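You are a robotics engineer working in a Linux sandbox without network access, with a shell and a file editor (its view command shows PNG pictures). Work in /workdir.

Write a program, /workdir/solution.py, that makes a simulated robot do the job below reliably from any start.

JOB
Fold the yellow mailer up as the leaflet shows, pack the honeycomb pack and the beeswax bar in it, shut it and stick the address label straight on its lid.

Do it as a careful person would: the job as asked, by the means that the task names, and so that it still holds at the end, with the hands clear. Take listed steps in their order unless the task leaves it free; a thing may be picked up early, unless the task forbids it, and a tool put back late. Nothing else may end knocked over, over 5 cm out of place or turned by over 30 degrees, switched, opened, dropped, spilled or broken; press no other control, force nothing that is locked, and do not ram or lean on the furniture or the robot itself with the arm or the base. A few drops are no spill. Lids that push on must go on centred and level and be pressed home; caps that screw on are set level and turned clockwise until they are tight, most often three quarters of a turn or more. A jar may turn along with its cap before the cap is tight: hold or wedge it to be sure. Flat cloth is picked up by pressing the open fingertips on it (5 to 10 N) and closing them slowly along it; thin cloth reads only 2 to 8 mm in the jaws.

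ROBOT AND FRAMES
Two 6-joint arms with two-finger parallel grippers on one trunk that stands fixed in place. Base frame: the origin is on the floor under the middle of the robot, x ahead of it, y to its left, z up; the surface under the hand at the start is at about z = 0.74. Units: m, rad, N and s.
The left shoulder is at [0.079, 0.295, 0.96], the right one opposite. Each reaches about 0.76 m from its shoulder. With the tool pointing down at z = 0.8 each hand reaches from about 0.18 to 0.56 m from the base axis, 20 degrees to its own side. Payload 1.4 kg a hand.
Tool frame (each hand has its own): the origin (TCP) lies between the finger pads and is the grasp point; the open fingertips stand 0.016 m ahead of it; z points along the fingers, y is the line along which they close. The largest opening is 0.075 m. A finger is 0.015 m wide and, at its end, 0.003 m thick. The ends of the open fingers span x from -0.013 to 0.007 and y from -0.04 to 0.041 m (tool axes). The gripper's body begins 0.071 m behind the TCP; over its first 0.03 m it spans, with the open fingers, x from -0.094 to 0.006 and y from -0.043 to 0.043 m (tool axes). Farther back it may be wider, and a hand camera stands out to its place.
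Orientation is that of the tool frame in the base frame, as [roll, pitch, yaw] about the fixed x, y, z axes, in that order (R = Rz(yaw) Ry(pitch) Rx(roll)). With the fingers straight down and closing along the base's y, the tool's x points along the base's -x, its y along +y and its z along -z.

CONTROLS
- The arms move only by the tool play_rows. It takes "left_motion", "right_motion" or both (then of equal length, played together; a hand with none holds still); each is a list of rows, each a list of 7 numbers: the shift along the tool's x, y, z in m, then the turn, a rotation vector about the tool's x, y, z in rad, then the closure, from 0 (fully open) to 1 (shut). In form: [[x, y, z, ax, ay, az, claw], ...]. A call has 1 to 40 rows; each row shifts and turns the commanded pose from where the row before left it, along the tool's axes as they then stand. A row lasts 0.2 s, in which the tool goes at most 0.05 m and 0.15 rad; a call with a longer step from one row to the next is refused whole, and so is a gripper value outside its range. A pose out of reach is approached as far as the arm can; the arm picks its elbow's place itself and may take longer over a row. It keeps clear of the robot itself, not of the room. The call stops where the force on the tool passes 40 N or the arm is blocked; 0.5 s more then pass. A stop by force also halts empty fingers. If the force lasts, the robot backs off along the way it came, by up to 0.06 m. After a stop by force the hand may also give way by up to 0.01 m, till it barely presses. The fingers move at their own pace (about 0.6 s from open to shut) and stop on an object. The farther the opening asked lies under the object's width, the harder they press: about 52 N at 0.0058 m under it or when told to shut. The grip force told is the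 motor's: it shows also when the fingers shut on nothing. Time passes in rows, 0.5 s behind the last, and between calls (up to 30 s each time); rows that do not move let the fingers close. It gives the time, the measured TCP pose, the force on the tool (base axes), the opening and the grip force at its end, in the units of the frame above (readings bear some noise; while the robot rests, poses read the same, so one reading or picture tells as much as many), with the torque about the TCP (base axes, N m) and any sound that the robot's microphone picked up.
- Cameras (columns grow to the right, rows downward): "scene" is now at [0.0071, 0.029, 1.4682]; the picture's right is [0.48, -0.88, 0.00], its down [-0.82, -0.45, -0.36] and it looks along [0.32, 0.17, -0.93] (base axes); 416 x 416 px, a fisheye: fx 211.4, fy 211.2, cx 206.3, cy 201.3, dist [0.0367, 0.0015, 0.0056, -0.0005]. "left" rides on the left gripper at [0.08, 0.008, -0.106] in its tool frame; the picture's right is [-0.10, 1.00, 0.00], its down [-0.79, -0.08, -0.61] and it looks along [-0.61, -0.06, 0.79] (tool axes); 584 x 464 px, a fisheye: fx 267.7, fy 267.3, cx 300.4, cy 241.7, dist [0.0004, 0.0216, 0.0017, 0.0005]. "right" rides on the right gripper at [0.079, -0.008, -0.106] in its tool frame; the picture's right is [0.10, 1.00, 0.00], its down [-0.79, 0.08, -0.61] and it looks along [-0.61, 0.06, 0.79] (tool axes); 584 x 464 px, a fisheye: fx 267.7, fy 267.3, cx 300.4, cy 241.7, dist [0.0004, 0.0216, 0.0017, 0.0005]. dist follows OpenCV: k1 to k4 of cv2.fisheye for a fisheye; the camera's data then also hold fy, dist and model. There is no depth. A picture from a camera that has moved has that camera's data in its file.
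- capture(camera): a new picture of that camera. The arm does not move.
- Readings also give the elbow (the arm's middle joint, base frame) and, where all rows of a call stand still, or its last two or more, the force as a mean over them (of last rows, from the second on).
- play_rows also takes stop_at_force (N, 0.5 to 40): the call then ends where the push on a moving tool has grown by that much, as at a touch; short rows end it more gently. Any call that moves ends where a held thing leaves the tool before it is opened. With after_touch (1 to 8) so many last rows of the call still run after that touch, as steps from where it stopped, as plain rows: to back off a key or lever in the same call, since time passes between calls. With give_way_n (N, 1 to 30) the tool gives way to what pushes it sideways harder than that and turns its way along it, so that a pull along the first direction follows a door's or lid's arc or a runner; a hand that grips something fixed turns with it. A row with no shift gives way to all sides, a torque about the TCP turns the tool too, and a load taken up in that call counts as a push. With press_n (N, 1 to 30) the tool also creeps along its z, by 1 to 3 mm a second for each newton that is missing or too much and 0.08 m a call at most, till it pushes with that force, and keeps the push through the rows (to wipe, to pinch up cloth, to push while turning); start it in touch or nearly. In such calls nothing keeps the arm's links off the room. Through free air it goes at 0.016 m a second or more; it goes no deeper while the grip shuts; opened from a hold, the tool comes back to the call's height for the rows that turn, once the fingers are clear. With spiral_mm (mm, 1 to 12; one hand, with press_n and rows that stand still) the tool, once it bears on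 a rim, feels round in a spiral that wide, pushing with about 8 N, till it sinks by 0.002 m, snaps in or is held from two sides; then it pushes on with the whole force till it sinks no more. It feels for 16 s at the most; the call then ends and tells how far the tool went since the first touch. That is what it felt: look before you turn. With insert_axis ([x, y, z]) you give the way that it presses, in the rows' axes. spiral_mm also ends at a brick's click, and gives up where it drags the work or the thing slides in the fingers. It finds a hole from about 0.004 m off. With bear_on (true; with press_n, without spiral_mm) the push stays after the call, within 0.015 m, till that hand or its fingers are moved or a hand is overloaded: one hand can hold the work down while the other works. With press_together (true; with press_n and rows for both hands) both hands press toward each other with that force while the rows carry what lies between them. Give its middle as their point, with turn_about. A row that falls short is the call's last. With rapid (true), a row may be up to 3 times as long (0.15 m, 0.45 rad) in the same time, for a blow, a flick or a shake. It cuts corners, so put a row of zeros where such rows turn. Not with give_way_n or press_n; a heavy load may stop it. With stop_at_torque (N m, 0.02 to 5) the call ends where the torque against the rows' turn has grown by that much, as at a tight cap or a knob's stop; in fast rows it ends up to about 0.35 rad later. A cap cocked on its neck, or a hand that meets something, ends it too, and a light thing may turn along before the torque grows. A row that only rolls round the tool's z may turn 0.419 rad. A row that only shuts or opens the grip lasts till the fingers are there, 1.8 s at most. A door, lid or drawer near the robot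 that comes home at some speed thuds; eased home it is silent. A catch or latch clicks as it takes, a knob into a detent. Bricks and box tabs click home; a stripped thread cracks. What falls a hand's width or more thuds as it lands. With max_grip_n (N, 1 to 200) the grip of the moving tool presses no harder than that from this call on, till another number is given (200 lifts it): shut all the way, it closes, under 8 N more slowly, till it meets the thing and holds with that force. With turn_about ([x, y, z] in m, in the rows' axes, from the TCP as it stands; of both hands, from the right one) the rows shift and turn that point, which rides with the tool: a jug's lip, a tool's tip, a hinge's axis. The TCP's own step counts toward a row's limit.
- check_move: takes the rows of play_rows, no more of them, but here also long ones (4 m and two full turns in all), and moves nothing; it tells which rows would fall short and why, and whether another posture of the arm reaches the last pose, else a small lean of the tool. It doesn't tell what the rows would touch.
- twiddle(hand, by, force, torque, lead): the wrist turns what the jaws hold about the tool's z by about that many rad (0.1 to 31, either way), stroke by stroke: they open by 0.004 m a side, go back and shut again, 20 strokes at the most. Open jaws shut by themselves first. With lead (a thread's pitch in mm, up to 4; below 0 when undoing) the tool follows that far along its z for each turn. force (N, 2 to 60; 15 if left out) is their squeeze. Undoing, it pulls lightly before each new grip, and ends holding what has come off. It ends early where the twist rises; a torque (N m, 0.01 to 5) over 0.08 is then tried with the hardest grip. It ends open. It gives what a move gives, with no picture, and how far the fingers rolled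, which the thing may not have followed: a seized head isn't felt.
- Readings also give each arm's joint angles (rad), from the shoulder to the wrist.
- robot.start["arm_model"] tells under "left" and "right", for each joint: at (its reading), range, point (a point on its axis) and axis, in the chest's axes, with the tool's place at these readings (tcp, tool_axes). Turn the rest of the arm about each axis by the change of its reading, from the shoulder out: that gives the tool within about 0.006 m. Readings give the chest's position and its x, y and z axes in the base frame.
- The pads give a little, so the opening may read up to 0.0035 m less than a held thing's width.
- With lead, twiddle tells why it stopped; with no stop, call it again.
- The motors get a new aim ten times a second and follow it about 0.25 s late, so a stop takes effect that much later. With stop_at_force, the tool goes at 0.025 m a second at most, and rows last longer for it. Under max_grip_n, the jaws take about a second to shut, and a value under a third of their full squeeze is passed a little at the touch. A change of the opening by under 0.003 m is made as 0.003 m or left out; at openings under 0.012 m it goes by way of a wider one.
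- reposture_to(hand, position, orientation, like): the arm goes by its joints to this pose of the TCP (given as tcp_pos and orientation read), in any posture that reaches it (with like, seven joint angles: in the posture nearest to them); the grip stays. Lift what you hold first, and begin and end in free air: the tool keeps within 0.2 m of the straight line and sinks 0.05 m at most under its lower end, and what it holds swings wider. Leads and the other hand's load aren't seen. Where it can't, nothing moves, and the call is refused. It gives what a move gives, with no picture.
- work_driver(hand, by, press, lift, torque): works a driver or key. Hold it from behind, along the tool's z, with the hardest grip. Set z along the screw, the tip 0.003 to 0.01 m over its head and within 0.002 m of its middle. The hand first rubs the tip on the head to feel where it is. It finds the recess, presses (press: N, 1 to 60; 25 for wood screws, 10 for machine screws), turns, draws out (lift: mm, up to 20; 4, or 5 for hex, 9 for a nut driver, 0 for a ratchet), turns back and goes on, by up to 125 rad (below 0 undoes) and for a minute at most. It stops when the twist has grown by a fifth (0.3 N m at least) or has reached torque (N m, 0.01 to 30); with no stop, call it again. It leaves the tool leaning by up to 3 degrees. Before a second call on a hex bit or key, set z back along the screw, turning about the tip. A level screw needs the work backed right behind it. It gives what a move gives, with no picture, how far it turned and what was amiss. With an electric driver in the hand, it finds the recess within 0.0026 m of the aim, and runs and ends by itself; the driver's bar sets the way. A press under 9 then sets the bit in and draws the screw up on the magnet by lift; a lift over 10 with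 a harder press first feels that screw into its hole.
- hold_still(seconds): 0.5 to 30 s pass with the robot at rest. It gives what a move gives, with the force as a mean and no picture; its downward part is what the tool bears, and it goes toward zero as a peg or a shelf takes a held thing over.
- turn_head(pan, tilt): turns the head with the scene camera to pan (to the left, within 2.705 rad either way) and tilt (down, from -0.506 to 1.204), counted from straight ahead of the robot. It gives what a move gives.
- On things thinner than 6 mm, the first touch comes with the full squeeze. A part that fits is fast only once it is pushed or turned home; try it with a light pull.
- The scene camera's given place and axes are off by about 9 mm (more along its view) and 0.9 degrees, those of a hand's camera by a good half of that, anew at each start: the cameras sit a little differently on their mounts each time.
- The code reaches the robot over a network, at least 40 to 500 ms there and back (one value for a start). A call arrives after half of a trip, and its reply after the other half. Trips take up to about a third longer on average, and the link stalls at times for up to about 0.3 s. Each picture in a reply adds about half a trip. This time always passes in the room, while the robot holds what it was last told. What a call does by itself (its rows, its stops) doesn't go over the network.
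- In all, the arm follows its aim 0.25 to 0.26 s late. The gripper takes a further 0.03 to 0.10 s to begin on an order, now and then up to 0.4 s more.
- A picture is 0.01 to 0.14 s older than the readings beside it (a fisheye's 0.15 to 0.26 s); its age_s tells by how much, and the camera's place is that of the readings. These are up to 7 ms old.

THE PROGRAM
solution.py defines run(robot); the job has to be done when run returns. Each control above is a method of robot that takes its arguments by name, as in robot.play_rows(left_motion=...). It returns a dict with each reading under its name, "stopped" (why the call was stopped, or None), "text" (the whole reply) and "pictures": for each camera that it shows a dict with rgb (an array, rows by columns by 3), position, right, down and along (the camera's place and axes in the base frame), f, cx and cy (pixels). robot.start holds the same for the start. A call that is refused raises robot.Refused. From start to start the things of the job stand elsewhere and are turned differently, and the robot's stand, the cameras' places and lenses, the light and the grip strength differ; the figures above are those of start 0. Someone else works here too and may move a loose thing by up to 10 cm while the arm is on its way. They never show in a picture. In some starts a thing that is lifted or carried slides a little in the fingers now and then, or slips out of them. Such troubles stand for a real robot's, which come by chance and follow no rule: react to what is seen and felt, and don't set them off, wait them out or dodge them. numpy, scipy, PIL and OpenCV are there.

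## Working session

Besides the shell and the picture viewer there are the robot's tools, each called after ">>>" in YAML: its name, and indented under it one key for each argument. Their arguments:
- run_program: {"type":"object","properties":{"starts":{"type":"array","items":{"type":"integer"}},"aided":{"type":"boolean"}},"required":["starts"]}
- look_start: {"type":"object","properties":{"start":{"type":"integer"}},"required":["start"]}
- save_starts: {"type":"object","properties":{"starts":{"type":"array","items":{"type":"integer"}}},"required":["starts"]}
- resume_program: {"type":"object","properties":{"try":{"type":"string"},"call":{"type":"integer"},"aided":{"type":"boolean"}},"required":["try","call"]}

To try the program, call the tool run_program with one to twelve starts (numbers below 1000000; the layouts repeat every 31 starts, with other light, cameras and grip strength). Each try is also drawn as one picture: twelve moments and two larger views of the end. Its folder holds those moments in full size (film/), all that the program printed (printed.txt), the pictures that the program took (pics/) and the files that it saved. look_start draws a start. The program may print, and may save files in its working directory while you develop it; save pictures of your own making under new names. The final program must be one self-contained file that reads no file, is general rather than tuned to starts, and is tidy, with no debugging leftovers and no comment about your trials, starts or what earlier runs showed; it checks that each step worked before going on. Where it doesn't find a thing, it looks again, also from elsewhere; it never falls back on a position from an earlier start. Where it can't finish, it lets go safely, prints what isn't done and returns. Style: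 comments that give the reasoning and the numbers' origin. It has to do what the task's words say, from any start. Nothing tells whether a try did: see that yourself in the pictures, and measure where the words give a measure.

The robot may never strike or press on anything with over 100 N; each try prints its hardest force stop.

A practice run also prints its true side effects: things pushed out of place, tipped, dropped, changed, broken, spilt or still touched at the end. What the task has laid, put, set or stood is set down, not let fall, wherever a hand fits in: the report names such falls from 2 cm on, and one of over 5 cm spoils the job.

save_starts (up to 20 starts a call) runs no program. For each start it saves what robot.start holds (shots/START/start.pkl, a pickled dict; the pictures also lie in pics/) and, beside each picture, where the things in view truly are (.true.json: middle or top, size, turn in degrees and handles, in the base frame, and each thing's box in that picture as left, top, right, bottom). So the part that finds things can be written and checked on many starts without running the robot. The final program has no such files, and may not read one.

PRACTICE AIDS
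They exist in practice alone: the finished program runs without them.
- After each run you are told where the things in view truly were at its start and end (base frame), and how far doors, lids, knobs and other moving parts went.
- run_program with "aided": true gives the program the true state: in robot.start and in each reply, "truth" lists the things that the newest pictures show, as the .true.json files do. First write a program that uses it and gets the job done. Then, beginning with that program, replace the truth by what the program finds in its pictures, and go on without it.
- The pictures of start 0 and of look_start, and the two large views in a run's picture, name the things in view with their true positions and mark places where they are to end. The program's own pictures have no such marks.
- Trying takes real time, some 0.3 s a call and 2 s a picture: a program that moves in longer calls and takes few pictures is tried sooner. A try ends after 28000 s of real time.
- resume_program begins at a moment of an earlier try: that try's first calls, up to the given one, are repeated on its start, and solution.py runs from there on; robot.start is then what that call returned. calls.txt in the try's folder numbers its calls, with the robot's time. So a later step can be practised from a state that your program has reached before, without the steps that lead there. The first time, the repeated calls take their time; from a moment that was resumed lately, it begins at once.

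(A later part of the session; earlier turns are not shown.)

```bash
cd /workdir/dev; cat p_see.py p_plan.py
```

```text
# A raster over the table, on which pictures and shapes are compared: rows run along x, columns along y.
CELL = 0.0025
CORNER = np.array([0.05, -0.85])
RASTER = np.stack(np.meshgrid(np.arange(400), np.arange(680), indexing="ij"), -1) * CELL + CORNER


def cells(xy):
    """Column and row of places on the table."""
    return ((xy - CORNER) / CELL)[..., ::-1]


def fill(shapes):
    """The cells inside some convex shapes, each given by points on the table."""
    mask = np.zeros(RASTER.shape[:2], np.uint8)
    for shape in shapes:
        cv2.fillConvexPoly(mask, cv2.convexHull(np.int32(cells(shape[:, :2]) * 16)), 1, shift=4)
    return mask > 0


def distance(mask):
    return np.minimum(cv2.distanceTransform(np.uint8(~mask), cv2.DIST_L2, 5) * CELL, 9)


def grown(mask, by):
    return distance(mask) <= by


def warmth(rgb):
    return (rgb[..., 0] - rgb[..., 2]) / (rgb.sum(-1) + 30)


class View:
    """A picture and the true place of its camera. Things are found by their outlines against the blue table."""

    def __init__(self, picture, p, R):
        self.lens, self.p, self.R = picture, p, R
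        rgb = cv2.GaussianBlur(picture["rgb"].astype(np.float32), (0, 0), 0.7)
        # The bluest pixels are the table's; giving it one colour takes the camera's cast and brightness out.
        # The warmth is then -0.13 for the table, -0.05 to 0 for grey and white, and 0.22 for yellow.
        warm = warmth(rgb)
        rgb *= [105, 130, 160] / np.median(rgb[warm < np.percentile(warm, 2) + 0.03], axis=0)
        self.warm, self.light = warm, light = warmth(rgb), rgb.mean(-1)
        table, yellow, white = (warm < -0.085) & (light < 190), warm > 0.1, (light > 190) & (warm < 0.05)
        kinds = {"yellow": (yellow, table), "pale": (~table & (light > 105), table), "dark": (~table & ~yellow & (light < 125), table),
                 "white": (white, light < 175)}
        # 1 where a pixel has the colour of that kind of thing, -1 where it has that of its background
        self.signs = {kind: np.float32(inside) - outside for kind, (inside, outside) in kinds.items()}
        self.maps = {}

    def project(self, points):
        d = (points - self.p) @ self.R
        r = np.hypot(d[..., 0], d[..., 1]) + 1e-9
        angle = np.arctan2(r, d[..., 2])
        scale = angle * np.polyval([*self.lens["dist"][::-1], 1], angle ** 2) / r
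        return d[..., :2] * scale[..., None] * [self.lens["f"], self.lens["fy"]] + [self.lens["cx"], self.lens["cy"]]

    def shadow(self, points):
        """Where the rays through some points meet the table."""
        d = points - self.p
        return self.p[:2] + d[..., :2] * (TABLE - self.p[2]) / np.minimum(d[..., 2:], -0.01)

    def pixels(self, image, uv):
        return cv2.remap(image, np.float32(uv), None, cv2.INTER_LINEAR)

    def map(self, kind):
        if kind not in self.maps:
            self.maps[kind] = self.pixels(self.signs[kind], self.project(np.dstack([RASTER, np.full(RASTER.shape[:2], TABLE)])))
        return self.maps[kind]

    def covers(self, *things):
        """The cells of the raster that some things hide from this camera."""
        return fill(self.shadow(body) for thing in things for body in thing.bodies())

    def match(self, thing, kind, reach, turns, known=()):
        """Slide and turn a thing's silhouette to where it is filled and has background all round: the thing there, and a score up to 1."""
        pad = int(reach / CELL)
        signs = np.pad(np.where(grown(self.covers(*known), 0.004), np.float32(-1), self.map(kind)) if known else self.map(kind), pad)
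        best = (-1, thing)
        for turn in turns:
            inside = self.covers(thing.at(thing.x, thing.y, thing.yaw + turn))
            if not inside.any():
                continue
            near = grown(inside, 0.012)
            col, row, width, height = cv2.boundingRect(np.uint8(near))
            template = (inside / inside.sum() - (near & ~inside) / (near & ~inside).sum())[row:row + height, col:col + width]
            scores = cv2.matchTemplate(signs[row:row + height + 2 * pad, col:col + width + 2 * pad], np.float32(template / 2), cv2.TM_CCORR)
            _, score, _, (dy, dx) = cv2.minMaxLoc(scores)
            if score > best[0]:
                best = (score, thing.at(thing.x + (dx - pad) * CELL, thing.y + (dy - pad) * CELL, thing.yaw + turn))
        return best[1], best[0]

    def outline(self, bodies):
        """Points on the silhouette of some convex bodies, as mixtures of their corners, and the outward normals in the picture."""
        corners = np.vstack(bodies)
        flat, uv = self.shadow(corners), self.project(corners)
        firsts = np.cumsum([0] + [len(body) for body in bodies])
        hulls = [a + cv2.convexHull(np.float32(flat[a:b] * 1000), returnPoints=False)[:, 0] for a, b in zip(firsts, firsts[1:])]
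        tail, head = np.concatenate(hulls), np.concatenate([np.roll(hull, -1) for hull in hulls])
        side = (flat[head] - flat[tail]) @ [[0, -1], [1, 0]]
        side /= np.linalg.norm(side, axis=1, keepdims=True) + 1e-12
        counts = np.minimum(np.linalg.norm(uv[head] - uv[tail], axis=1) // 3, 30).astype(int)
        edge = np.repeat(np.arange(len(tail)), counts)
        mix = np.zeros((len(edge), len(corners)))
        mix[range(len(edge)), head[edge]] = along = np.concatenate([(np.arange(n) + 0.5) / max(n, 1) for n in counts])
        mix[range(len(edge)), tail[edge]] = 1 - along
        points = mix @ corners
        # a point counts where no other body lies within three pixels of it
        beyond = self.shadow(points) + side[edge] * 3 * np.linalg.norm(points - self.p, axis=1, keepdims=True) / self.lens["f"]
        outside = beyond @ side.T > np.sum(flat[tail] * side, 1)
        free = np.logical_or.reduceat(outside, np.cumsum([0] + [len(hull) for hull in hulls[:-1]]), axis=1).all(1)
        at = self.project(points)
        normal = (self.project(points + 1e-3 * (corners[head] - corners[tail])[edge]) - at) @ [[0, 1], [-1, 0]]
        return mix[free], at[free], (normal / np.linalg.norm(normal, axis=1, keepdims=True))[free]

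    def edges(self, at, normal, kind, radius):
        """Along each normal, how far off the step from the thing's colour to its background lies, and whether there is one."""
        steps = np.arange(-radius - 3, radius + 3.1, 0.5)
        uv = at[:, None] + steps[:, None] * normal[:, None]
        # shade and shadows change the warmth little; only the white label is better told by its brightness
        value, sign = self.pixels(self.light if kind == "white" else self.warm, uv), self.pixels(self.signs[kind], uv)
        slope = (value[:, 4:-8] - value[:, 8:-4]) * (1 - 0.5 * np.abs(steps[6:-6]) / radius)
        slope *= (sign[:, 1:-11] > 0.5) & (sign[:, 11:-1] < -0.5)
        k = slope.argmax(1)
        window = value[np.arange(len(k))[:, None], k[:, None] + np.arange(13)]
        # the edge lies where a sharp step would hold the same amount of the thing's colour
        share = (window - window[:, -1:]) / np.maximum(window[:, :1] - window[:, -1:], 1e-6)
        return steps[k] + (np.clip(share, 0, 1).sum(1) - 0.5) / 2, slope.max(1) > 0

    def fit(self, make, spread, kind, radii):
        """Fit the bodies make(x) to the picture, with x expected about 0 within spread. Gives x, its information
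        matrix, and the part of the outline that was found where the fit puts it."""
        spread = np.r_[spread, 0.5]
        x, H, found = np.zeros(len(spread)), np.eye(len(spread)), 0.0
        for radius in radii:
            mix, at, normal = self.outline(make(x[:-1] * spread[:-1]))
            if len(at) == 0:
                break
            off, seen = self.edges(at, normal, kind, radius)
            # the last unknown is a bias in pixels, by which blur and shading move all edges outward
            J = [np.sum((self.project(mix @ np.vstack(make(((x + dx) * spread)[:-1]))) - at) * normal, 1) / 0.01 for dx in np.eye(len(x))[:-1] * 0.01]
            J = np.c_[np.transpose(J), np.full(len(at), spread[-1])][seen]
            off, step = off[seen] - x[-1] * spread[-1], np.zeros(len(x))
            for scale in np.geomspace(radius, max(radius / 6, 0.6), 6):
                weight = 1 / (1 + ((off - J @ step) / scale) ** 2) ** 2
                H = J.T @ (J * weight[:, None]) + np.eye(len(x))
                step = np.linalg.solve(H, J.T @ (off * weight) - x)
            x, found = x + step, np.sum(np.abs(off - J @ step) < 1.5) / len(at)
        return (x * spread)[:-1], np.linalg.inv((np.linalg.inv(H) * np.outer(spread, spread))[:-1, :-1]), found

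    def refine(self, thing, kind, loose=None, radii=(5, 3, 2)):
        """The thing's place by its edges. loose: the creases that are fitted too, with the doubt about each in degrees."""
        loose = loose or {}
        moved = lambda x: thing.at(thing.x + x[0], thing.y + x[1], thing.yaw + x[2], **{n: thing.angles[n] + d for n, d in zip(loose, x[3:])})
        x, _, found = self.fit(lambda x: moved(x).bodies(), [0.01, 0.01, 8, *loose.values()], kind, radii)
        return moved(x), found


class Eyes:
    """Takes pictures, and learns from the flat blank where the cameras and the hands truly are."""

    # The errors to expect. Of an arm: joint offsets, turn and shift of its foot, turn and shift of its camera.
    ARM = np.repeat([0.03, 0.02, 0.003, 0.008, 0.004], [6, 3, 3, 3, 3])
    HEAD = np.array([0.012, 0.012, 0.012, 0.006, 0.006, 0.009])
    # what that leaves unexplained in one picture: sag and play of the joints
    PLAY = np.repeat([0.002, 0.0007], 3)

    def __init__(self, rig):
        self.rig = rig
        self.head = np.zeros(6)
        self.blanks, self.sights = [], []

    def place(self, camera, picture, q, err):
        """The camera's true place and axes, for given errors."""
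        p, R = np.array(picture["position"]), Rotation.from_matrix(np.c_[picture["right"], picture["down"], picture["along"]]).as_matrix()
        if camera == "scene":
            return p + R @ err[3:], R @ rot(err[:3])
        arm = self.rig.arms[camera]
        (p0, R0), (p1, R1) = arm.chain(q)[:2], arm.true_chain(q, err)[:2]
        return p1 + R1 @ (R0.T @ (p - p0) + err[15:]), R1 @ rot(err[12:15]) @ R0.T @ R

    def view(self, camera="scene"):
        picture, arm = self.rig.robot.capture(camera=camera)["pictures"][camera], self.rig.arms.get(camera)
        q = arm.exact_q() if arm else None
        view = View(picture, *self.place(camera, picture, q, arm.err if arm else self.head))
        view.source = (camera, picture, q)
        return view

    def sight(self, view):
        """Note where a camera stands as told by the newest blank's outline. Tells whether the blank was seen well."""
        blank = self.blanks[-1]
        seen, _ = view.match(blank, "yellow", 0.04, range(-9, 10, 3))
        bodies = seen.bodies()
        # to turn and shift the camera is to move the blank the other way
        x, H, found = view.fit(lambda x: [(body - view.p - x[3:]) @ rot(x[:3]) + view.p for body in bodies],
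                               np.repeat([0.04, 0.012], 3), "yellow", (20, 12, 7, 4, 2, 2))
        good = found > 0.3
        if good:
            weights = np.linalg.cholesky(np.linalg.inv(np.linalg.inv(H) * 4 + np.diag(self.PLAY ** 2))).T
            self.sights.append((view.source, len(self.blanks) - 1, seen, view.p + x[3:], rot(x[:3]) @ view.R, weights))
        self.found = found
        return good

    def calibrate(self):
        """The errors of both arms and the head's camera, and the blank's places, that explain all sights best."""
        spread = np.r_[self.ARM, self.ARM, self.HEAD, [0.03, 0.03, 3] * len(self.blanks)]
        start = np.r_[np.zeros(42), np.ravel([(b.x, b.y, b.yaw) for b in self.blanks])]

        def misfit(x):
            v = start + x * spread
            errors, out = dict(left=v[:18], right=v[18:36], scene=v[36:42]), [x]
            for (camera, picture, q), k, seen, p, R, weights in self.sights:
                blank = Box(*v[42 + 3 * k:45 + 3 * k])
                p1, R1 = self.place(camera, picture, q, errors[camera])
                out.append(weights @ np.r_[rotvec(seen.R @ blank.R.T @ R1 @ R.T), seen.p(*blank.local(p1)) - p])
            return np.concatenate(out)

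        # the problem is nearly linear, so one Jacobian serves; reweighting keeps a bad sight from pulling
        x = (np.r_[self.rig.arms["left"].err, self.rig.arms["right"].err, self.head, start[42:]] - start) / spread
        off = misfit(x)
        J = np.transpose([(misfit(x + dx) - off) / 0.01 for dx in np.eye(len(x)) * 0.01])
        for turn in range(8):
            weight = np.r_[np.ones(len(x)), np.repeat(1 / (1 + np.mean(off[len(x):].reshape(-1, 6) ** 2, 1) * (turn > 1) / 4), 6)]
            x = x - np.linalg.solve(J.T @ (J * weight[:, None]), J.T @ (off * weight))
            off = misfit(x)
        v = start + x * spread
        self.rig.arms["left"].err, self.rig.arms["right"].err, self.head = v[:18], v[18:36], v[36:42]
        self.blanks = [Box(*pose) for pose in v[42:].reshape(-1, 3)]
        self.cov = np.linalg.inv(J.T @ J) * np.outer(spread, spread)
        self.res = off[len(v):].reshape(-1, 6)


def patches(*rectangles):
    """Points 10 mm apart over some rectangles (x from, x to, y from, y to)."""
    return np.vstack([block(np.linspace(x0, x1, int(abs(x1 - x0) / 10) + 2), np.linspace(y0, y1, int((y1 - y0) / 10) + 2), [0])
                      for x0, x1, y0, y1 in rectangles])


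def look_up(image, points):
    col, row = np.moveaxis(np.round(cells(points[..., :2])).astype(int), -1, 0)
    return image[np.clip(row, 0, image.shape[0] - 1), np.clip(col, 0, image.shape[1] - 1)]


def placed(points, box):
    return points @ box.R.T / 1000 + box.p(0, 0, 0)


# The room that each part of the work takes, in the mailer's axes: the card, and the parts of a hand that are lower than the
# feeder's top (on the right) or the goods' (on the left). The figures follow from the hand's shape and its aims.
BLANK = np.vstack([np.linspace([*a, 0], [*b, 0], 5) for *_, outline in PANELS.values() for a, b in zip(outline, outline[1:] + outline[:1])])
FLAT_WORK = np.r_[BLANK, patches((218, 264, -10, 95), (140, 213, 60, 185), (-272, -218, -45, 50), (-190, -140, 60, 145))]
ROLL_WORK = patches((-130, 330, -65, 60), (220, 300, -168, -65))
LID_WORK = patches((-150, 150, -90, 90))
# The blank turns about a point 50 mm behind the floor's middle, where its enclosing circle is least.
PIVOT = np.array([0, 50, 0])


class Table:
    """The table's top and what stands on it besides the things of the job, as the scene camera shows it."""

    def __init__(self, view, known):
        opened = lambda mask: grown(~grown(~mask, 0.007), 0.007)
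        blue = view.map("yellow") < -0.5
        _, parts, stats, _ = cv2.connectedComponentsWithStats(np.uint8(opened(blue)))
        top = fill([RASTER[blue & (parts > 0) & (stats[parts, cv2.CC_STAT_AREA] * CELL ** 2 > 0.01)]])
        self.inside = distance(~top)
        # card may hang over the front edge; behind the table's middle, whatever is not blue may be the leaflet
        self.other = opened(~blue & ~grown(view.covers(*known), 0.012) & (top | (RASTER[..., 0] > 0.5)))
        rim = RASTER[::4, ::4][(self.other & grown(~self.other, 0.012) & (RASTER[..., 0] < 0.8))[::4, ::4]]
        self.wall = np.vstack([np.c_[rim, np.full(len(rim), TABLE + z)] for z in np.arange(0, 0.28, 0.012)])

    def points(self):
        return self.wall

    def clearance(self, things):
        return distance(self.other | fill(body for thing in things for body in thing.bodies()))

    def station(self, work, fixed, loose, near, spread):
        """A place for the mailer, its front toward the robot: near a wanted one, with room for the work and on the table."""
        free, goods = self.clearance(fixed), [distance(fill(thing.bodies())) for thing in loose]

        def cost(box):
            points = placed(work, box)
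            short = max(0.018 - look_up(free, points).min(), 0.025 - look_up(self.inside, box.p(0, -81, 0)), 0)
            return (np.sum(((np.array([box.x, box.y]) - near) / spread) ** 2) + (short / 0.004) ** 2 + 30 * np.mean(look_up(free, points) == 0) * 100
                    + sum(0.7 * (look_up(good, points).min() < 0.025) for good in goods))

        return min((Box(x, y, -90) for x in np.arange(0.38, 0.451, 0.005) for y in np.arange(-0.12, 0.261, 0.005)), key=cost)


class Route:
    """The cheapest ways to slide and turn the flat blank to a goal, on a grid of 2 cm and 10 degrees."""

    STEP = np.array([0.02, 0.02, 10])
    MOVES = np.array([move for move in np.ndindex(3, 3, 3) if move != (1, 1, 1)]) - 1
    # a turn of 10 degrees takes the fingertips about 3 cm
    LENGTHS = np.linalg.norm(MOVES * [0.02, 0.02, 0.03], axis=1)

    def __init__(self, table, fixed, loose, goal):
        self.goal, self.first = goal, np.r_[goal.p(*PIVOT)[:2], goal.yaw] - self.STEP * [10, 18, 0]
        free, goods = table.clearance(fixed), distance(fill(body for thing in loose for body in thing.bodies()))
        middles = (np.stack(np.meshgrid(range(21), range(37), indexing="ij"), -1) * 0.02 + self.first[:2])
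        cost = np.zeros((21, 37, 36))
        for k in range(36):
            points = middles[:, :, None] + ((BLANK - PIVOT) @ rz(goal.yaw + 10 * k).T)[:, :2] / 1000
            near = np.maximum(0.045 - look_up(free, points).min(2), 0) / 0.01
            hanging = np.maximum(np.mean(look_up(table.inside, points) == 0, 2) - 0.05, 0) / 0.05
            far = np.maximum(np.linalg.norm((middles - [0.43, 0]) * [1, 0.5], axis=2) - 0.08, 0) / 0.03
            cost[..., k] = 1 + near ** 3 + 1000 * np.mean(look_up(free, points) == 0, 2) + hanging ** 2 + far ** 2 + (look_up(goods, points).min(2) < 0.03)
        cost[[0, -1]] = cost[:, [0, -1]] = 1e6
        self.cost, self.togo = cost, np.full(cost.shape, np.inf)
        self.togo[10, 18, 0] = 0
        for _ in range(70):
            for move, length in zip(self.MOVES, self.LENGTHS):
                self.togo = np.minimum(self.togo, np.roll(self.togo, -move, (0, 1, 2)) + cost * length)

    def poses(self, box):
        """The blank's poses from where it is to the goal."""
        here = np.r_[box.p(*PIVOT)[:2], box.yaw]
        node, path = np.clip(np.round((here - self.first) / self.STEP).astype(int), [1, 1, -999], [19, 35, 999]), [here]
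        index = lambda node: tuple(np.transpose(node % self.cost.shape))
        while self.togo[index(node)] > 0:
            node = node + self.MOVES[np.argmin(self.togo[index(node + self.MOVES)] + self.cost[index(node)] * self.LENGTHS)]
            path.append(self.first + node * self.STEP)
        path = np.array(path[:max(len(path) - 1, 1)] + [self.first + node * self.STEP])
        path[1:-1] = (path[:-2] + path[1:-1] + path[2:]) / 3
        return [box.at(*(np.array([x, y]) - (rz(yaw) @ PIVOT)[:2] / 1000), yaw) for x, y, yaw in path]
```

```bash
cd /workdir/dev; sed -n 1,400p p_ops.py
```

```text
OTHER = {"left": "right", "right": "left"}
SETTLE = 7.0
SLIDING = 0.5
X, Y = np.array([1.0, 0, 0]), np.array([0, 1.0, 0])
PLATFORM = skin(block((0.1, 0.14), (-0.4, 0.4), (0.85, 0.9)), 0.015)


def gap(points, tree):
    return min(tree.query(points, distance_upper_bound=0.04)[0].min(), 0.04)


class Room:
    """How much room a hand has, as a part of what it needs: 25 mm to the robot, 10 mm to card and things, 15 mm over the table."""

    def __init__(self, arm, hard, soft):
        self.arm = arm
        self.hard, self.soft = cKDTree(np.vstack([PLATFORM] + hard)), cKDTree(np.vstack([PLATFORM] + soft))

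    def at(self, q, claw, tips=True):
        points = self.arm.shape(q, claw)
        low = points[:, 2] if tips else points[np.linalg.norm(points - self.arm.aim_at(q, claw).p, axis=1) > 0.06, 2]
        return min(gap(points, self.hard) / 0.025, gap(points, self.soft) / 0.01, (low.min() - TABLE) / 0.015)

    def best(self, choices, aims=lambda choice: choice):
        """The first of the choices whose aims are all in reach and have room, else the one that has most."""
        best = (-5, None)
        for choice in choices:
            room = 1.0
            for aim in aims(choice):
                q = self.arm.posture(aim)
                room = min(room, -9 if q is None else self.at(q, aim.claw, False))
                if room <= best[0]:
                    break
            if room > best[0]:
                best = (room, choice)
            if room >= 1:
                break
        self.left = best[0]
        if best[0] < 0.8: print("tight", self.arm.name, Dev.job.tag, round(best[0], 2))
        return best[1]


class Unfinished(Exception):
    pass


# Of each thing: its size in mm, the height it lies at, its kind of colour, and the side of the table where the search begins.
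THINGS = {"feeder": ((120, 112, 76), TABLE, "dark", -0.3), "label": ((50, 80, 0.2), TABLE + 0.0755, "white", -0.3),
          "bar": ((75, 32, 20), TABLE, "yellow", 0.3), "pack": ((84, 57, 27), TABLE, "pale", 0.3)}
GOODS = ("bar", "pack")


def apart(a, b, symmetry=360):
    """How far two poses lie apart, in m and degrees."""
    return np.hypot(a.x - b.x, a.y - b.y), abs((a.yaw - b.yaw + symmetry / 2) % symmetry - symmetry / 2)


class Job:
    def __init__(self, robot):
        self.rig = Rig(robot)
        self.arms = self.rig.arms
        self.eyes = Eyes(self.rig)
        self.box = Box(0.45, 0, 0)
        self.tag = ""
        self.table = None
        self.things = {}

    def stow(self, *hands):
        """Take the hands out of the scene camera's view of the table."""
        for hand in hands or HANDS:
            self.lift_off(hand)
            self.travel(hand, Aim([0.22, -SIGN[hand] * 0.52, 0.97], rz(-SIGN[hand] * 40) @ DOWN, 1))

    def views(self):
        """Pictures to search in: as the robot stands, then with the hands out of the way, then with the head turned."""
        yield self.eyes.view()
        self.stow()
        yield self.eyes.view()
        for pan, tilt in ((0.5, 1.1), (-0.5, 1.1), (0, 0.9)):
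            self.rig.robot.turn_head(pan=pan, tilt=tilt)
            self.rig.wait(0.5)
            view = self.eyes.view()
            self.rig.robot.turn_head(pan=0, tilt=1.2)
            yield view

    def find_blank(self):
        for view in self.views():
            box, found = view.refine(view.match(self.box, "yellow", 0.35, range(0, 360, 6))[0], "yellow", radii=(8, 5, 3, 2))
            if found > 0.4:
                self.box = box
                return view
        raise Unfinished("the mailer was not found")

    def glance(self, view=None):
        """Find the mailer anew: where it was, or else nearby, since it may have been moved. Gives it as seen, or None."""
        view, loose = view or self.eyes.view(), {name: 8 for name, angle in self.box.angles.items() if angle}
        box, found = view.refine(self.box, "yellow", loose)
        other, better = view.refine(view.match(self.box, "yellow", 0.13, range(-35, 36, 5))[0], "yellow", loose)
        if better > 1.2 * found:
            box, found = other, better
        self.seen(view, box, found)
        if found > 0.25:
            self.view, self.box = view, self.box.at(box.x, box.y, box.yaw)
            return box

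    def look(self):
        if not any(self.glance(view) for view in self.views()):
            raise Unfinished("the mailer was lost from sight")

    def spot(self, view, name, reach):
        """A thing's place in one picture, or None."""
        size, base, kind, side = THINGS[name]
        known = [] if name == "label" else [self.box] + [thing for other, thing in self.things.items() if other not in (name, "table")]
        thing, _ = view.match(self.things.get(name, Thing(0.45, side, 0, size, base)), kind, reach, range(0, 180, 10), known)
        # the silhouette changes with the place, so it is drawn anew where the thing was found
        thing, score = view.match(thing, kind, 0.04, range(-8, 9, 4), known)
        thing, found = view.refine(thing, kind, radii=(5, 3, 2) if view.source[0] == "scene" else (12, 7, 4, 2))
        self.spotted(view, name, thing, score, found)
        return thing if score > 0.42 and found > 0.25 else None

    def find(self, name, view=None):
        for view in itertools.chain([view] if view else [], self.views()):
            thing = self.spot(view, name, 0.4)
            if thing:
                self.things[name] = thing
                return thing
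        raise Unfinished(f"the {name} was not found")

    def survey(self):
        view = self.find_blank()
        self.things = {}
        for name in THINGS:
            self.find(name, view)
        self.things["table"] = self.table = Table(view, [self.box, *self.things.values()])

    def viewpoints(self, hand, count):
        """Postures of many kinds from which a hand's camera sees the blank in the half of its picture that the fingers leave free."""
        arm, room, middle, chosen = self.arms[hand], self.room(hand), self.box.p(*PIVOT), []
        out = np.degrees(np.arctan2(*(middle - arm.point[0])[1::-1]))
        for turn, lean, pitch, back in qmc.Halton(4, seed=len(self.eyes.sights)).random(300):
            R = rz(out + 160 * turn - 80) @ tool(Y, -X, 70 * lean - 35, 45 * pitch)
            aim = Aim(middle - R @ (unit([-0.35, 0, 1]) * (0.22 + 0.11 * back) + [0.08, 0, -0.122]), R, 1)
            q = arm.posture(aim)
            if q is not None and aim.p[2] > TABLE + 0.07 and room.at(q, 1) >= 1:
                chosen.append((q, aim))
                if len(chosen) == count:
                    break
        while chosen:
            chosen.sort(key=lambda choice: np.abs(choice[0] - arm.q_goal).max())
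            yield chosen.pop(0)[1]

    def calibrate(self, count):
        """The readings are some degrees off. The blank's known outline, seen from many postures, tells by how much."""
        eyes, todo = self.eyes, list(HANDS)
        self.stow()
        view = self.find_blank()
        eyes.blanks.append(self.box)
        eyes.sight(view)
        for _ in range(5):
            hand, before, first = todo[0], self.box, len(eyes.sights)
            for aim in self.viewpoints(hand, count):
                self.travel(hand, aim, rest=1)
                eyes.sight(eyes.view(hand))
            self.stow(hand)
            view = self.find_blank()
            if np.all(np.less(apart(before, self.box), (0.004, 1))) and len(eyes.sights) >= first + count // 2:
                todo.pop(0)
            else:
                del eyes.sights[first:]
                eyes.blanks.append(self.box)
            eyes.sight(view)
            if not todo:
                eyes.calibrate()
                for arm in self.arms.values():
                    arm.aim = arm.aim_at(arm.q_goal, arm.aim.claw)
                self.box = eyes.blanks[-1]
                return
        raise Unfinished("the hands' cameras did not see the blank well")

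    def make_room(self):
        """Choose where to work, and take goods that lie there or in the blank's way to the side."""
        fixed, loose, table = [self.things["feeder"], self.things["label"]], [self.things[name] for name in GOODS], self.table
        flat = table.station(FLAT_WORK, fixed, loose, (0.4, 0), (0.03, 0.08))
        self.stations = [flat, table.station(ROLL_WORK, fixed, [], (flat.x, flat.y), (0.03, 0.05)), table.station(LID_WORK, fixed, [], (0.39, 0.07), (0.02, 0.02))]
        self.route = Route(table, fixed, loose, flat)
        print("stations", [(round(b.x, 3), round(b.y, 3)) for b in self.stations])

    def clear_way(self):
        """Goods that lie where the blank or the hands have to go are set down farther out."""
        used = [body for box in self.route.poses(self.box) for body in box.bodies()]
        used += [placed(work, box) for work, box in zip((FLAT_WORK[len(BLANK):], ROLL_WORK, LID_WORK), self.stations)]
        used, shoulder = distance(fill(used)), self.arms["left"].point[0, :2]
        for name in sorted(GOODS, key=lambda name: -self.things[name].y):
            thing = self.things[name]
            if look_up(used, thing.points()).min() < 0.012:
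                others = self.table.clearance([other for key, other in self.things.items() if key not in (name, "table")])
                room = np.minimum.reduce([used - 0.07, others - 0.08, self.table.inside - 0.065, np.zeros_like(used)])
                reach = np.maximum(np.abs(np.linalg.norm(RASTER - shoulder, axis=2) - 0.35) - 0.06, 0) + np.maximum(0.29 - RASTER[..., 0], 0)
                cost = 20 * (reach - room) + np.linalg.norm(RASTER - [thing.x, thing.y], axis=2)
                self.shift(name, thing.at(*RASTER.reshape(-1, 2)[cost.argmin()], 0), 0.015)

    def bring(self):
        """Slide the blank to its station, stroke by stroke."""
        for _ in range(14):
            if np.all(np.less(apart(self.box, self.stations[0]), (0.008, 2.5))):
                return
            self.clear_way()
            poses = self.route.poses(self.box)
            # the rest of the way in equal strokes of up to 60 degrees or 18 cm
            strokes = int(np.ceil((len(poses) - 1) / 6))
            self.drag(poses[:int(np.ceil((len(poses) - 1) / strokes)) + 1])
            self.look()
        raise Unfinished("the blank could not be slid into place")

    def room(self, hand, folds=(None,), beside=None, but=()):
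        """The room left by the card in some states (but for the panels worked on) and by the other hand at some aims."""
        other = self.arms[OTHER[hand]]
        beside = [other.aim] if beside is None else beside
        return Room(self.arms[hand], [other.sweep(beside)] if beside else [],
                    [fold if isinstance(fold, np.ndarray) else self.box.standing(fold, but) for fold in folds] + [thing.points() for name, thing in self.things.items() if name not in but])

    def travel(self, hand, goal, rest=0):
        """Go through free air. Lines between postures stay in reach; detours lead over the top or round by the shoulder."""
        arm, room = self.arms[hand], self.room(hand)
        start = arm.aim
        near = lambda aim, q=arm.q_home: arm.solve(aim.tip(), aim.R, q)[0]
        first, last = arm.q_goal, near(goal)
        ends = min(1, room.at(first, start.claw) * 0.9, room.at(last, goal.claw) * 0.9)
        lifts = [(0, 0, 0), (0, 0, 0.06), (0, 0, 0.13), (-0.05, -SIGN[hand] * 0.06, 0.08), (0, -SIGN[hand] * 0.12, 0.1), (0, 0, 0.22)]
        outs, ins = [near(start.but(np.array(d)), first) for d in lifts], [near(goal.but(np.array(d)), last) for d in lifts]
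        middles = [[], [near(self.ready(hand))], [near(self.ready(hand).but(UP * 0.1))]]
        routes = [[first, a] + m + [b, last] for a in outs for b in ins for m in middles]
        known = {}

        def leg(a, b):
            if (id(a), id(b)) not in known:
                n = int(np.abs(b - a).max() / 0.05) + 2
                known[id(a), id(b)] = min(room.at(q, start.claw if a is first else goal.claw) for q in np.linspace(a, b, n))
            return known[id(a), id(b)]

        best = (-np.inf, None)
        for route in sorted(routes, key=lambda r: np.linalg.norm(np.diff(r, axis=0), axis=1).sum()):
            least = np.inf
            for a, b in zip(route, route[1:]):
                least = min(least, leg(a, b))
                if least <= best[0]:
                    break
            else:
                best = (least, route)
                if least >= ends:
                    break
        if best[0] < ends: print("tight travel", hand, self.tag, round(best[0], 2), round(ends, 2))
        path = []
        for a, b in zip(best[1], best[1][1:]):
            p, q = arm.aim_at(a, 0), arm.aim_at(b, 0)
            n = int(np.ceil(max(np.linalg.norm(q.p - p.p) / 0.04, np.linalg.norm(rotvec(p.R.T @ q.R)) / 0.125, np.abs(b - a).max() / 0.15) - 0.02))
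            path += [arm.aim_at(q, start.claw if a is first else goal.claw) for q in np.linspace(a, b, n + 1)[1:]]
        self.rig.go(hand, *path, goal, step=0.049, turn=0.148, rest=rest)

    def ready(self, hand):
        return Aim([0.33, -SIGN[hand] * 0.33, TABLE + 0.16], DOWN, 0)

    def lift_off(self, hand):
        aim = self.arms[hand].aim
        if aim.push.any():
            aim = aim.but(push=np.zeros(3))
            self.rig.go(hand, aim, aim.but(-aim.R[:, 2] * 0.01 + UP * 0.015))

    def park(self, *hands):
        for hand in hands or HANDS:
            self.lift_off(hand)
            self.travel(hand, self.ready(hand).but(claw=self.arms[hand].aim.claw))

    def against(self, hand, *path, **options):
        """Push along the table while the hand that holds the card pushes back as hard, so that the card stays put."""
        other = self.arms[OTHER[hand]].aim
        back = [other.but(push=np.r_[-aim.push[:2], other.push[2]]) for aim in path]
        self.rig.move({hand: path, OTHER[hand]: back}, **options)

    def hold(self, hand, spots, work, folds):
        aim = self.over_spot(hand, spots, work, folds)
        if aim is not self.arms[hand].aim:
            self.rig.go(hand, aim, aim.but(push=-UP * 18), step=0.008, rest=1)
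            self.show("hold", hand)

    def over_spot(self, hand, spots, work, folds, height=0.02):
        """Get ready to pin the card to the table at one of some spots, leaning so as to leave room for the other hand's
        aims (work) and for the card on its way (folds)."""
        arm, room = self.arms[hand], self.room(hand, [None] + folds, work)
        poses = [(np.degrees(np.arccos(-aim.R[2, 2])) + 8 * i, aim) for aims in self.pressing([self.box.p(*spot, CARD) for spot in spots]) for i, aim in enumerate(aims)]
        pressing = arm.aim.push[2] < 0
        aim = room.best([arm.aim] * int(pressing) + [aim for _, aim in sorted(poses, key=lambda pose: pose[0])], lambda aim: [aim, aim.but(UP * height)])
        if aim is arm.aim:
            return aim
        if pressing:
            self.rig.go(hand, arm.aim.but(push=np.zeros(3)), arm.aim.but(UP * 0.02, push=np.zeros(3)))
        print("hold", round(room.left, 2), self.box.local(aim.p), aim.R[:, 2], aim.R[:, 0])
        self.travel(hand, aim.but(UP * height))
        return aim

    def swing(self, hand, name, hinge, camera, least, marks):
        """Aims for the outer finger of the half open hand along an arc about a crease that lies on the table."""
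        hinge, out, camera = self.box.p(*hinge, CARD / 2), self.box.R @ [*PANELS[name][2], 0], self.box.R @ camera

        def arc(angle, radius, push=0.0, lean=10, opening=30, drive=0.0, tilt=None):
            R = tool(-out, camera, lean, pitch if tilt is None else tilt)
            c, s = np.cos(np.radians(angle)), np.sin(np.radians(angle))
            along, normal = out * c + UP * s, out * s - UP * c
            return Aim(hinge + (along * radius + normal * CARD / 2) / 1000, R, claw(opening), fingertip(R, out, opening), -along * push - normal * drive)

        pitch = self.room(hand, beside=[], but=[name]).best(range(least, 51, 3), lambda t: [arc(*mark, tilt=t) for mark in marks])
        print("pitch", name, pitch)
        return arc

    def crack(self, hand, name, hinge, length, top, push):
        """A flat panel leaves no gap for a finger. Its edge is lifted by friction, which sets the crease by a few degrees."""
        arc = self.swing(hand, name, hinge, -Y, 0, [(0, length + 9), (top, length)])
        arm, start = self.arms[hand], arc(0, length + 6)
        self.travel(hand, start.but(UP * 0.025))
        for push in push * np.array([1, 1.25, 1.5]):
            self.rig.go(hand, start.but(UP * 0.02), start.but(UP * 0.012), start.but(UP * 0.003), start.but(-UP * 0.002), step=0.006, rest=1)
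            self.show("touch", hand)
            level = UP * (arm.where()[2] - start.p[2])
            self.against(hand, *[arc(0, length - 1, push).but(level - UP * deep / 1000) for deep in (2.2, 2.0, 1.7, 1.4, 1.1)])
            self.show("pushed", hand, OTHER[hand])
            self.against(hand, arc(0, length - 1, push).but(level),
                         *[arc(a, length - 1, push).but(level + UP * (0.001 + a / 12000)) for a in np.linspace(5, top, 7)])
            self.show("cracked", hand)
            slipped = (arm.where() - arm.aim.p) @ unit(arm.aim.push) > 0.0085
            self.against(hand, arc(top, length + 7).but(level), arc(top / 2, length + 9).but(level))
            self.show("let", hand)
            if not slipped:
                break
        return level

    def over_fold(self, hand, name, arc, near, angle, drive):
        """Card keeps 0.6 of a fold that is held for some seconds, so a right angle takes a fold of about 155 degrees."""
        self.box.angles[name] = angle
        path = [arc(a, near, 0, np.clip(20 - (a - 60) / 5, 10, 20), 30, drive) for a in np.linspace(60, angle, 9)]
        self.against(hand, arc(48, near - 1, 1, 20, 30, drive), *path[:4], step=0.012)
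        self.show("half", hand)
        self.against(hand, *path[4:], step=0.012)
        self.show("folded", hand)
        self.rig.wait(SETTLE)
        self.box.angles[name] = 0.6 * angle
        self.against(hand, *[arc(a, near + 2) for a in np.linspace(angle - 10, 0.6 * angle - 20, 5)], step=0.02)
        self.show("free", hand)
        self.rig.go(hand, self.arms[hand].aim.but(UP * 0.03))

    def back_ear(self, side):
        s, name, length, near, angle = SIGN[side], side + " back ear", 53.8, 42, 157
        hinge, marks = (s * 94.7, 82), [(0, length + 7, 0, 20), (45, near, 0, 20), (90, near), (130, near), (angle, near)]
        arc = self.swing(side, name, hinge, -Y, 10, marks)
        self.hold(OTHER[side], [(-s * 55, 25), (-s * 70, 30)], [arc(*mark) for mark in marks], [{name: a} for a in np.linspace(0, angle, 16)])
        level = self.crack(side, name, hinge, length, 42, 8) + UP * 0.002
        self.rig.go(side, arc(0, length + 5, 0, 20).but(level), step=0.008, rest=1)
        self.against(side, *[arc(a, length - 4 - a / 4, 3.5, 20).but(level) for a in range(0, 37, 6)], step=0.01)
        self.show("raised", side)
        self.over_fold(side, name, arc, near, angle, 0)

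    def crack_side(self, side):
        self.crack(side, side + " inner", (SIGN[side] * 157, -7), 61, 52, 11)
        self.rig.go(side, self.arms[side].aim.but(UP * 0.02))

    def on_ear(self, side, back, pitch, opening):
        """The hand astride a back ear that is folded in, with the back wall at some angle."""
        name = side + " back ear"
        p = self.box.on(name, (SIGN[side] * 130.7, 93, 0), {"back": back, name: 90})[0]
        return Aim(p, self.box.R @ tool(X, -Y, 0, pitch), claw(opening))

    def least_pitch(self, side):
        return self.room(side, beside=[], but=[side + " back ear"]).best(range(0, 31, 3), lambda t: [self.on_ear(side, 0, t, 30)])

    def pinch(self, hand, aim, depth=0.03, shut=None):
        self.travel(hand, aim.but(-aim.R[:, 2] * depth))
        self.rig.go(hand, aim, step=0.015)
        self.rig.go(hand, shut or aim.but(claw=1), rest=1)
        self.show("pinched", hand)

    def let_go(self, hand, depth=0.045):
        aim = self.arms[hand].aim.but(claw=claw(25), push=np.zeros(3))
        self.rig.go(hand, aim, rest=2)
        self.show("let go", hand)
        self.rig.go(hand, aim.but(-aim.R[:, 2] * depth), step=0.02)

    def crack_front(self):
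        """The front wall's crease is too stiff for a lift by friction. So the left hand pins the wall to the table,
        and the right hand swings all the rest of the blank up by an ear."""
        box, angle = self.box, 42
        ear = self.on_ear("right", 0, self.least_pitch("right"), 30)
        hinge, Q = box.p(0, -59, CARD / 2), lambda a: rot(box.R @ X * np.radians(a))
        tipped = lambda a: ear.but(claw=1).turned(hinge, Q(a))
        floor = (FACES["floor"] @ box.R.T / 1000 + box.p(0, 0, 0) - hinge) @ Q(angle + 5).T + hinge
        self.park("right")
        self.hold("left", [(-15, -81)], [tipped(a) for a in (0, angle / 2, angle)], [floor])
        self.pinch("right", ear)
        pin = self.arms["left"].aim
        self.rig.go("right", *[tipped(a) for a in np.linspace(0, angle, 13)], step=0.012, rest=12)
```

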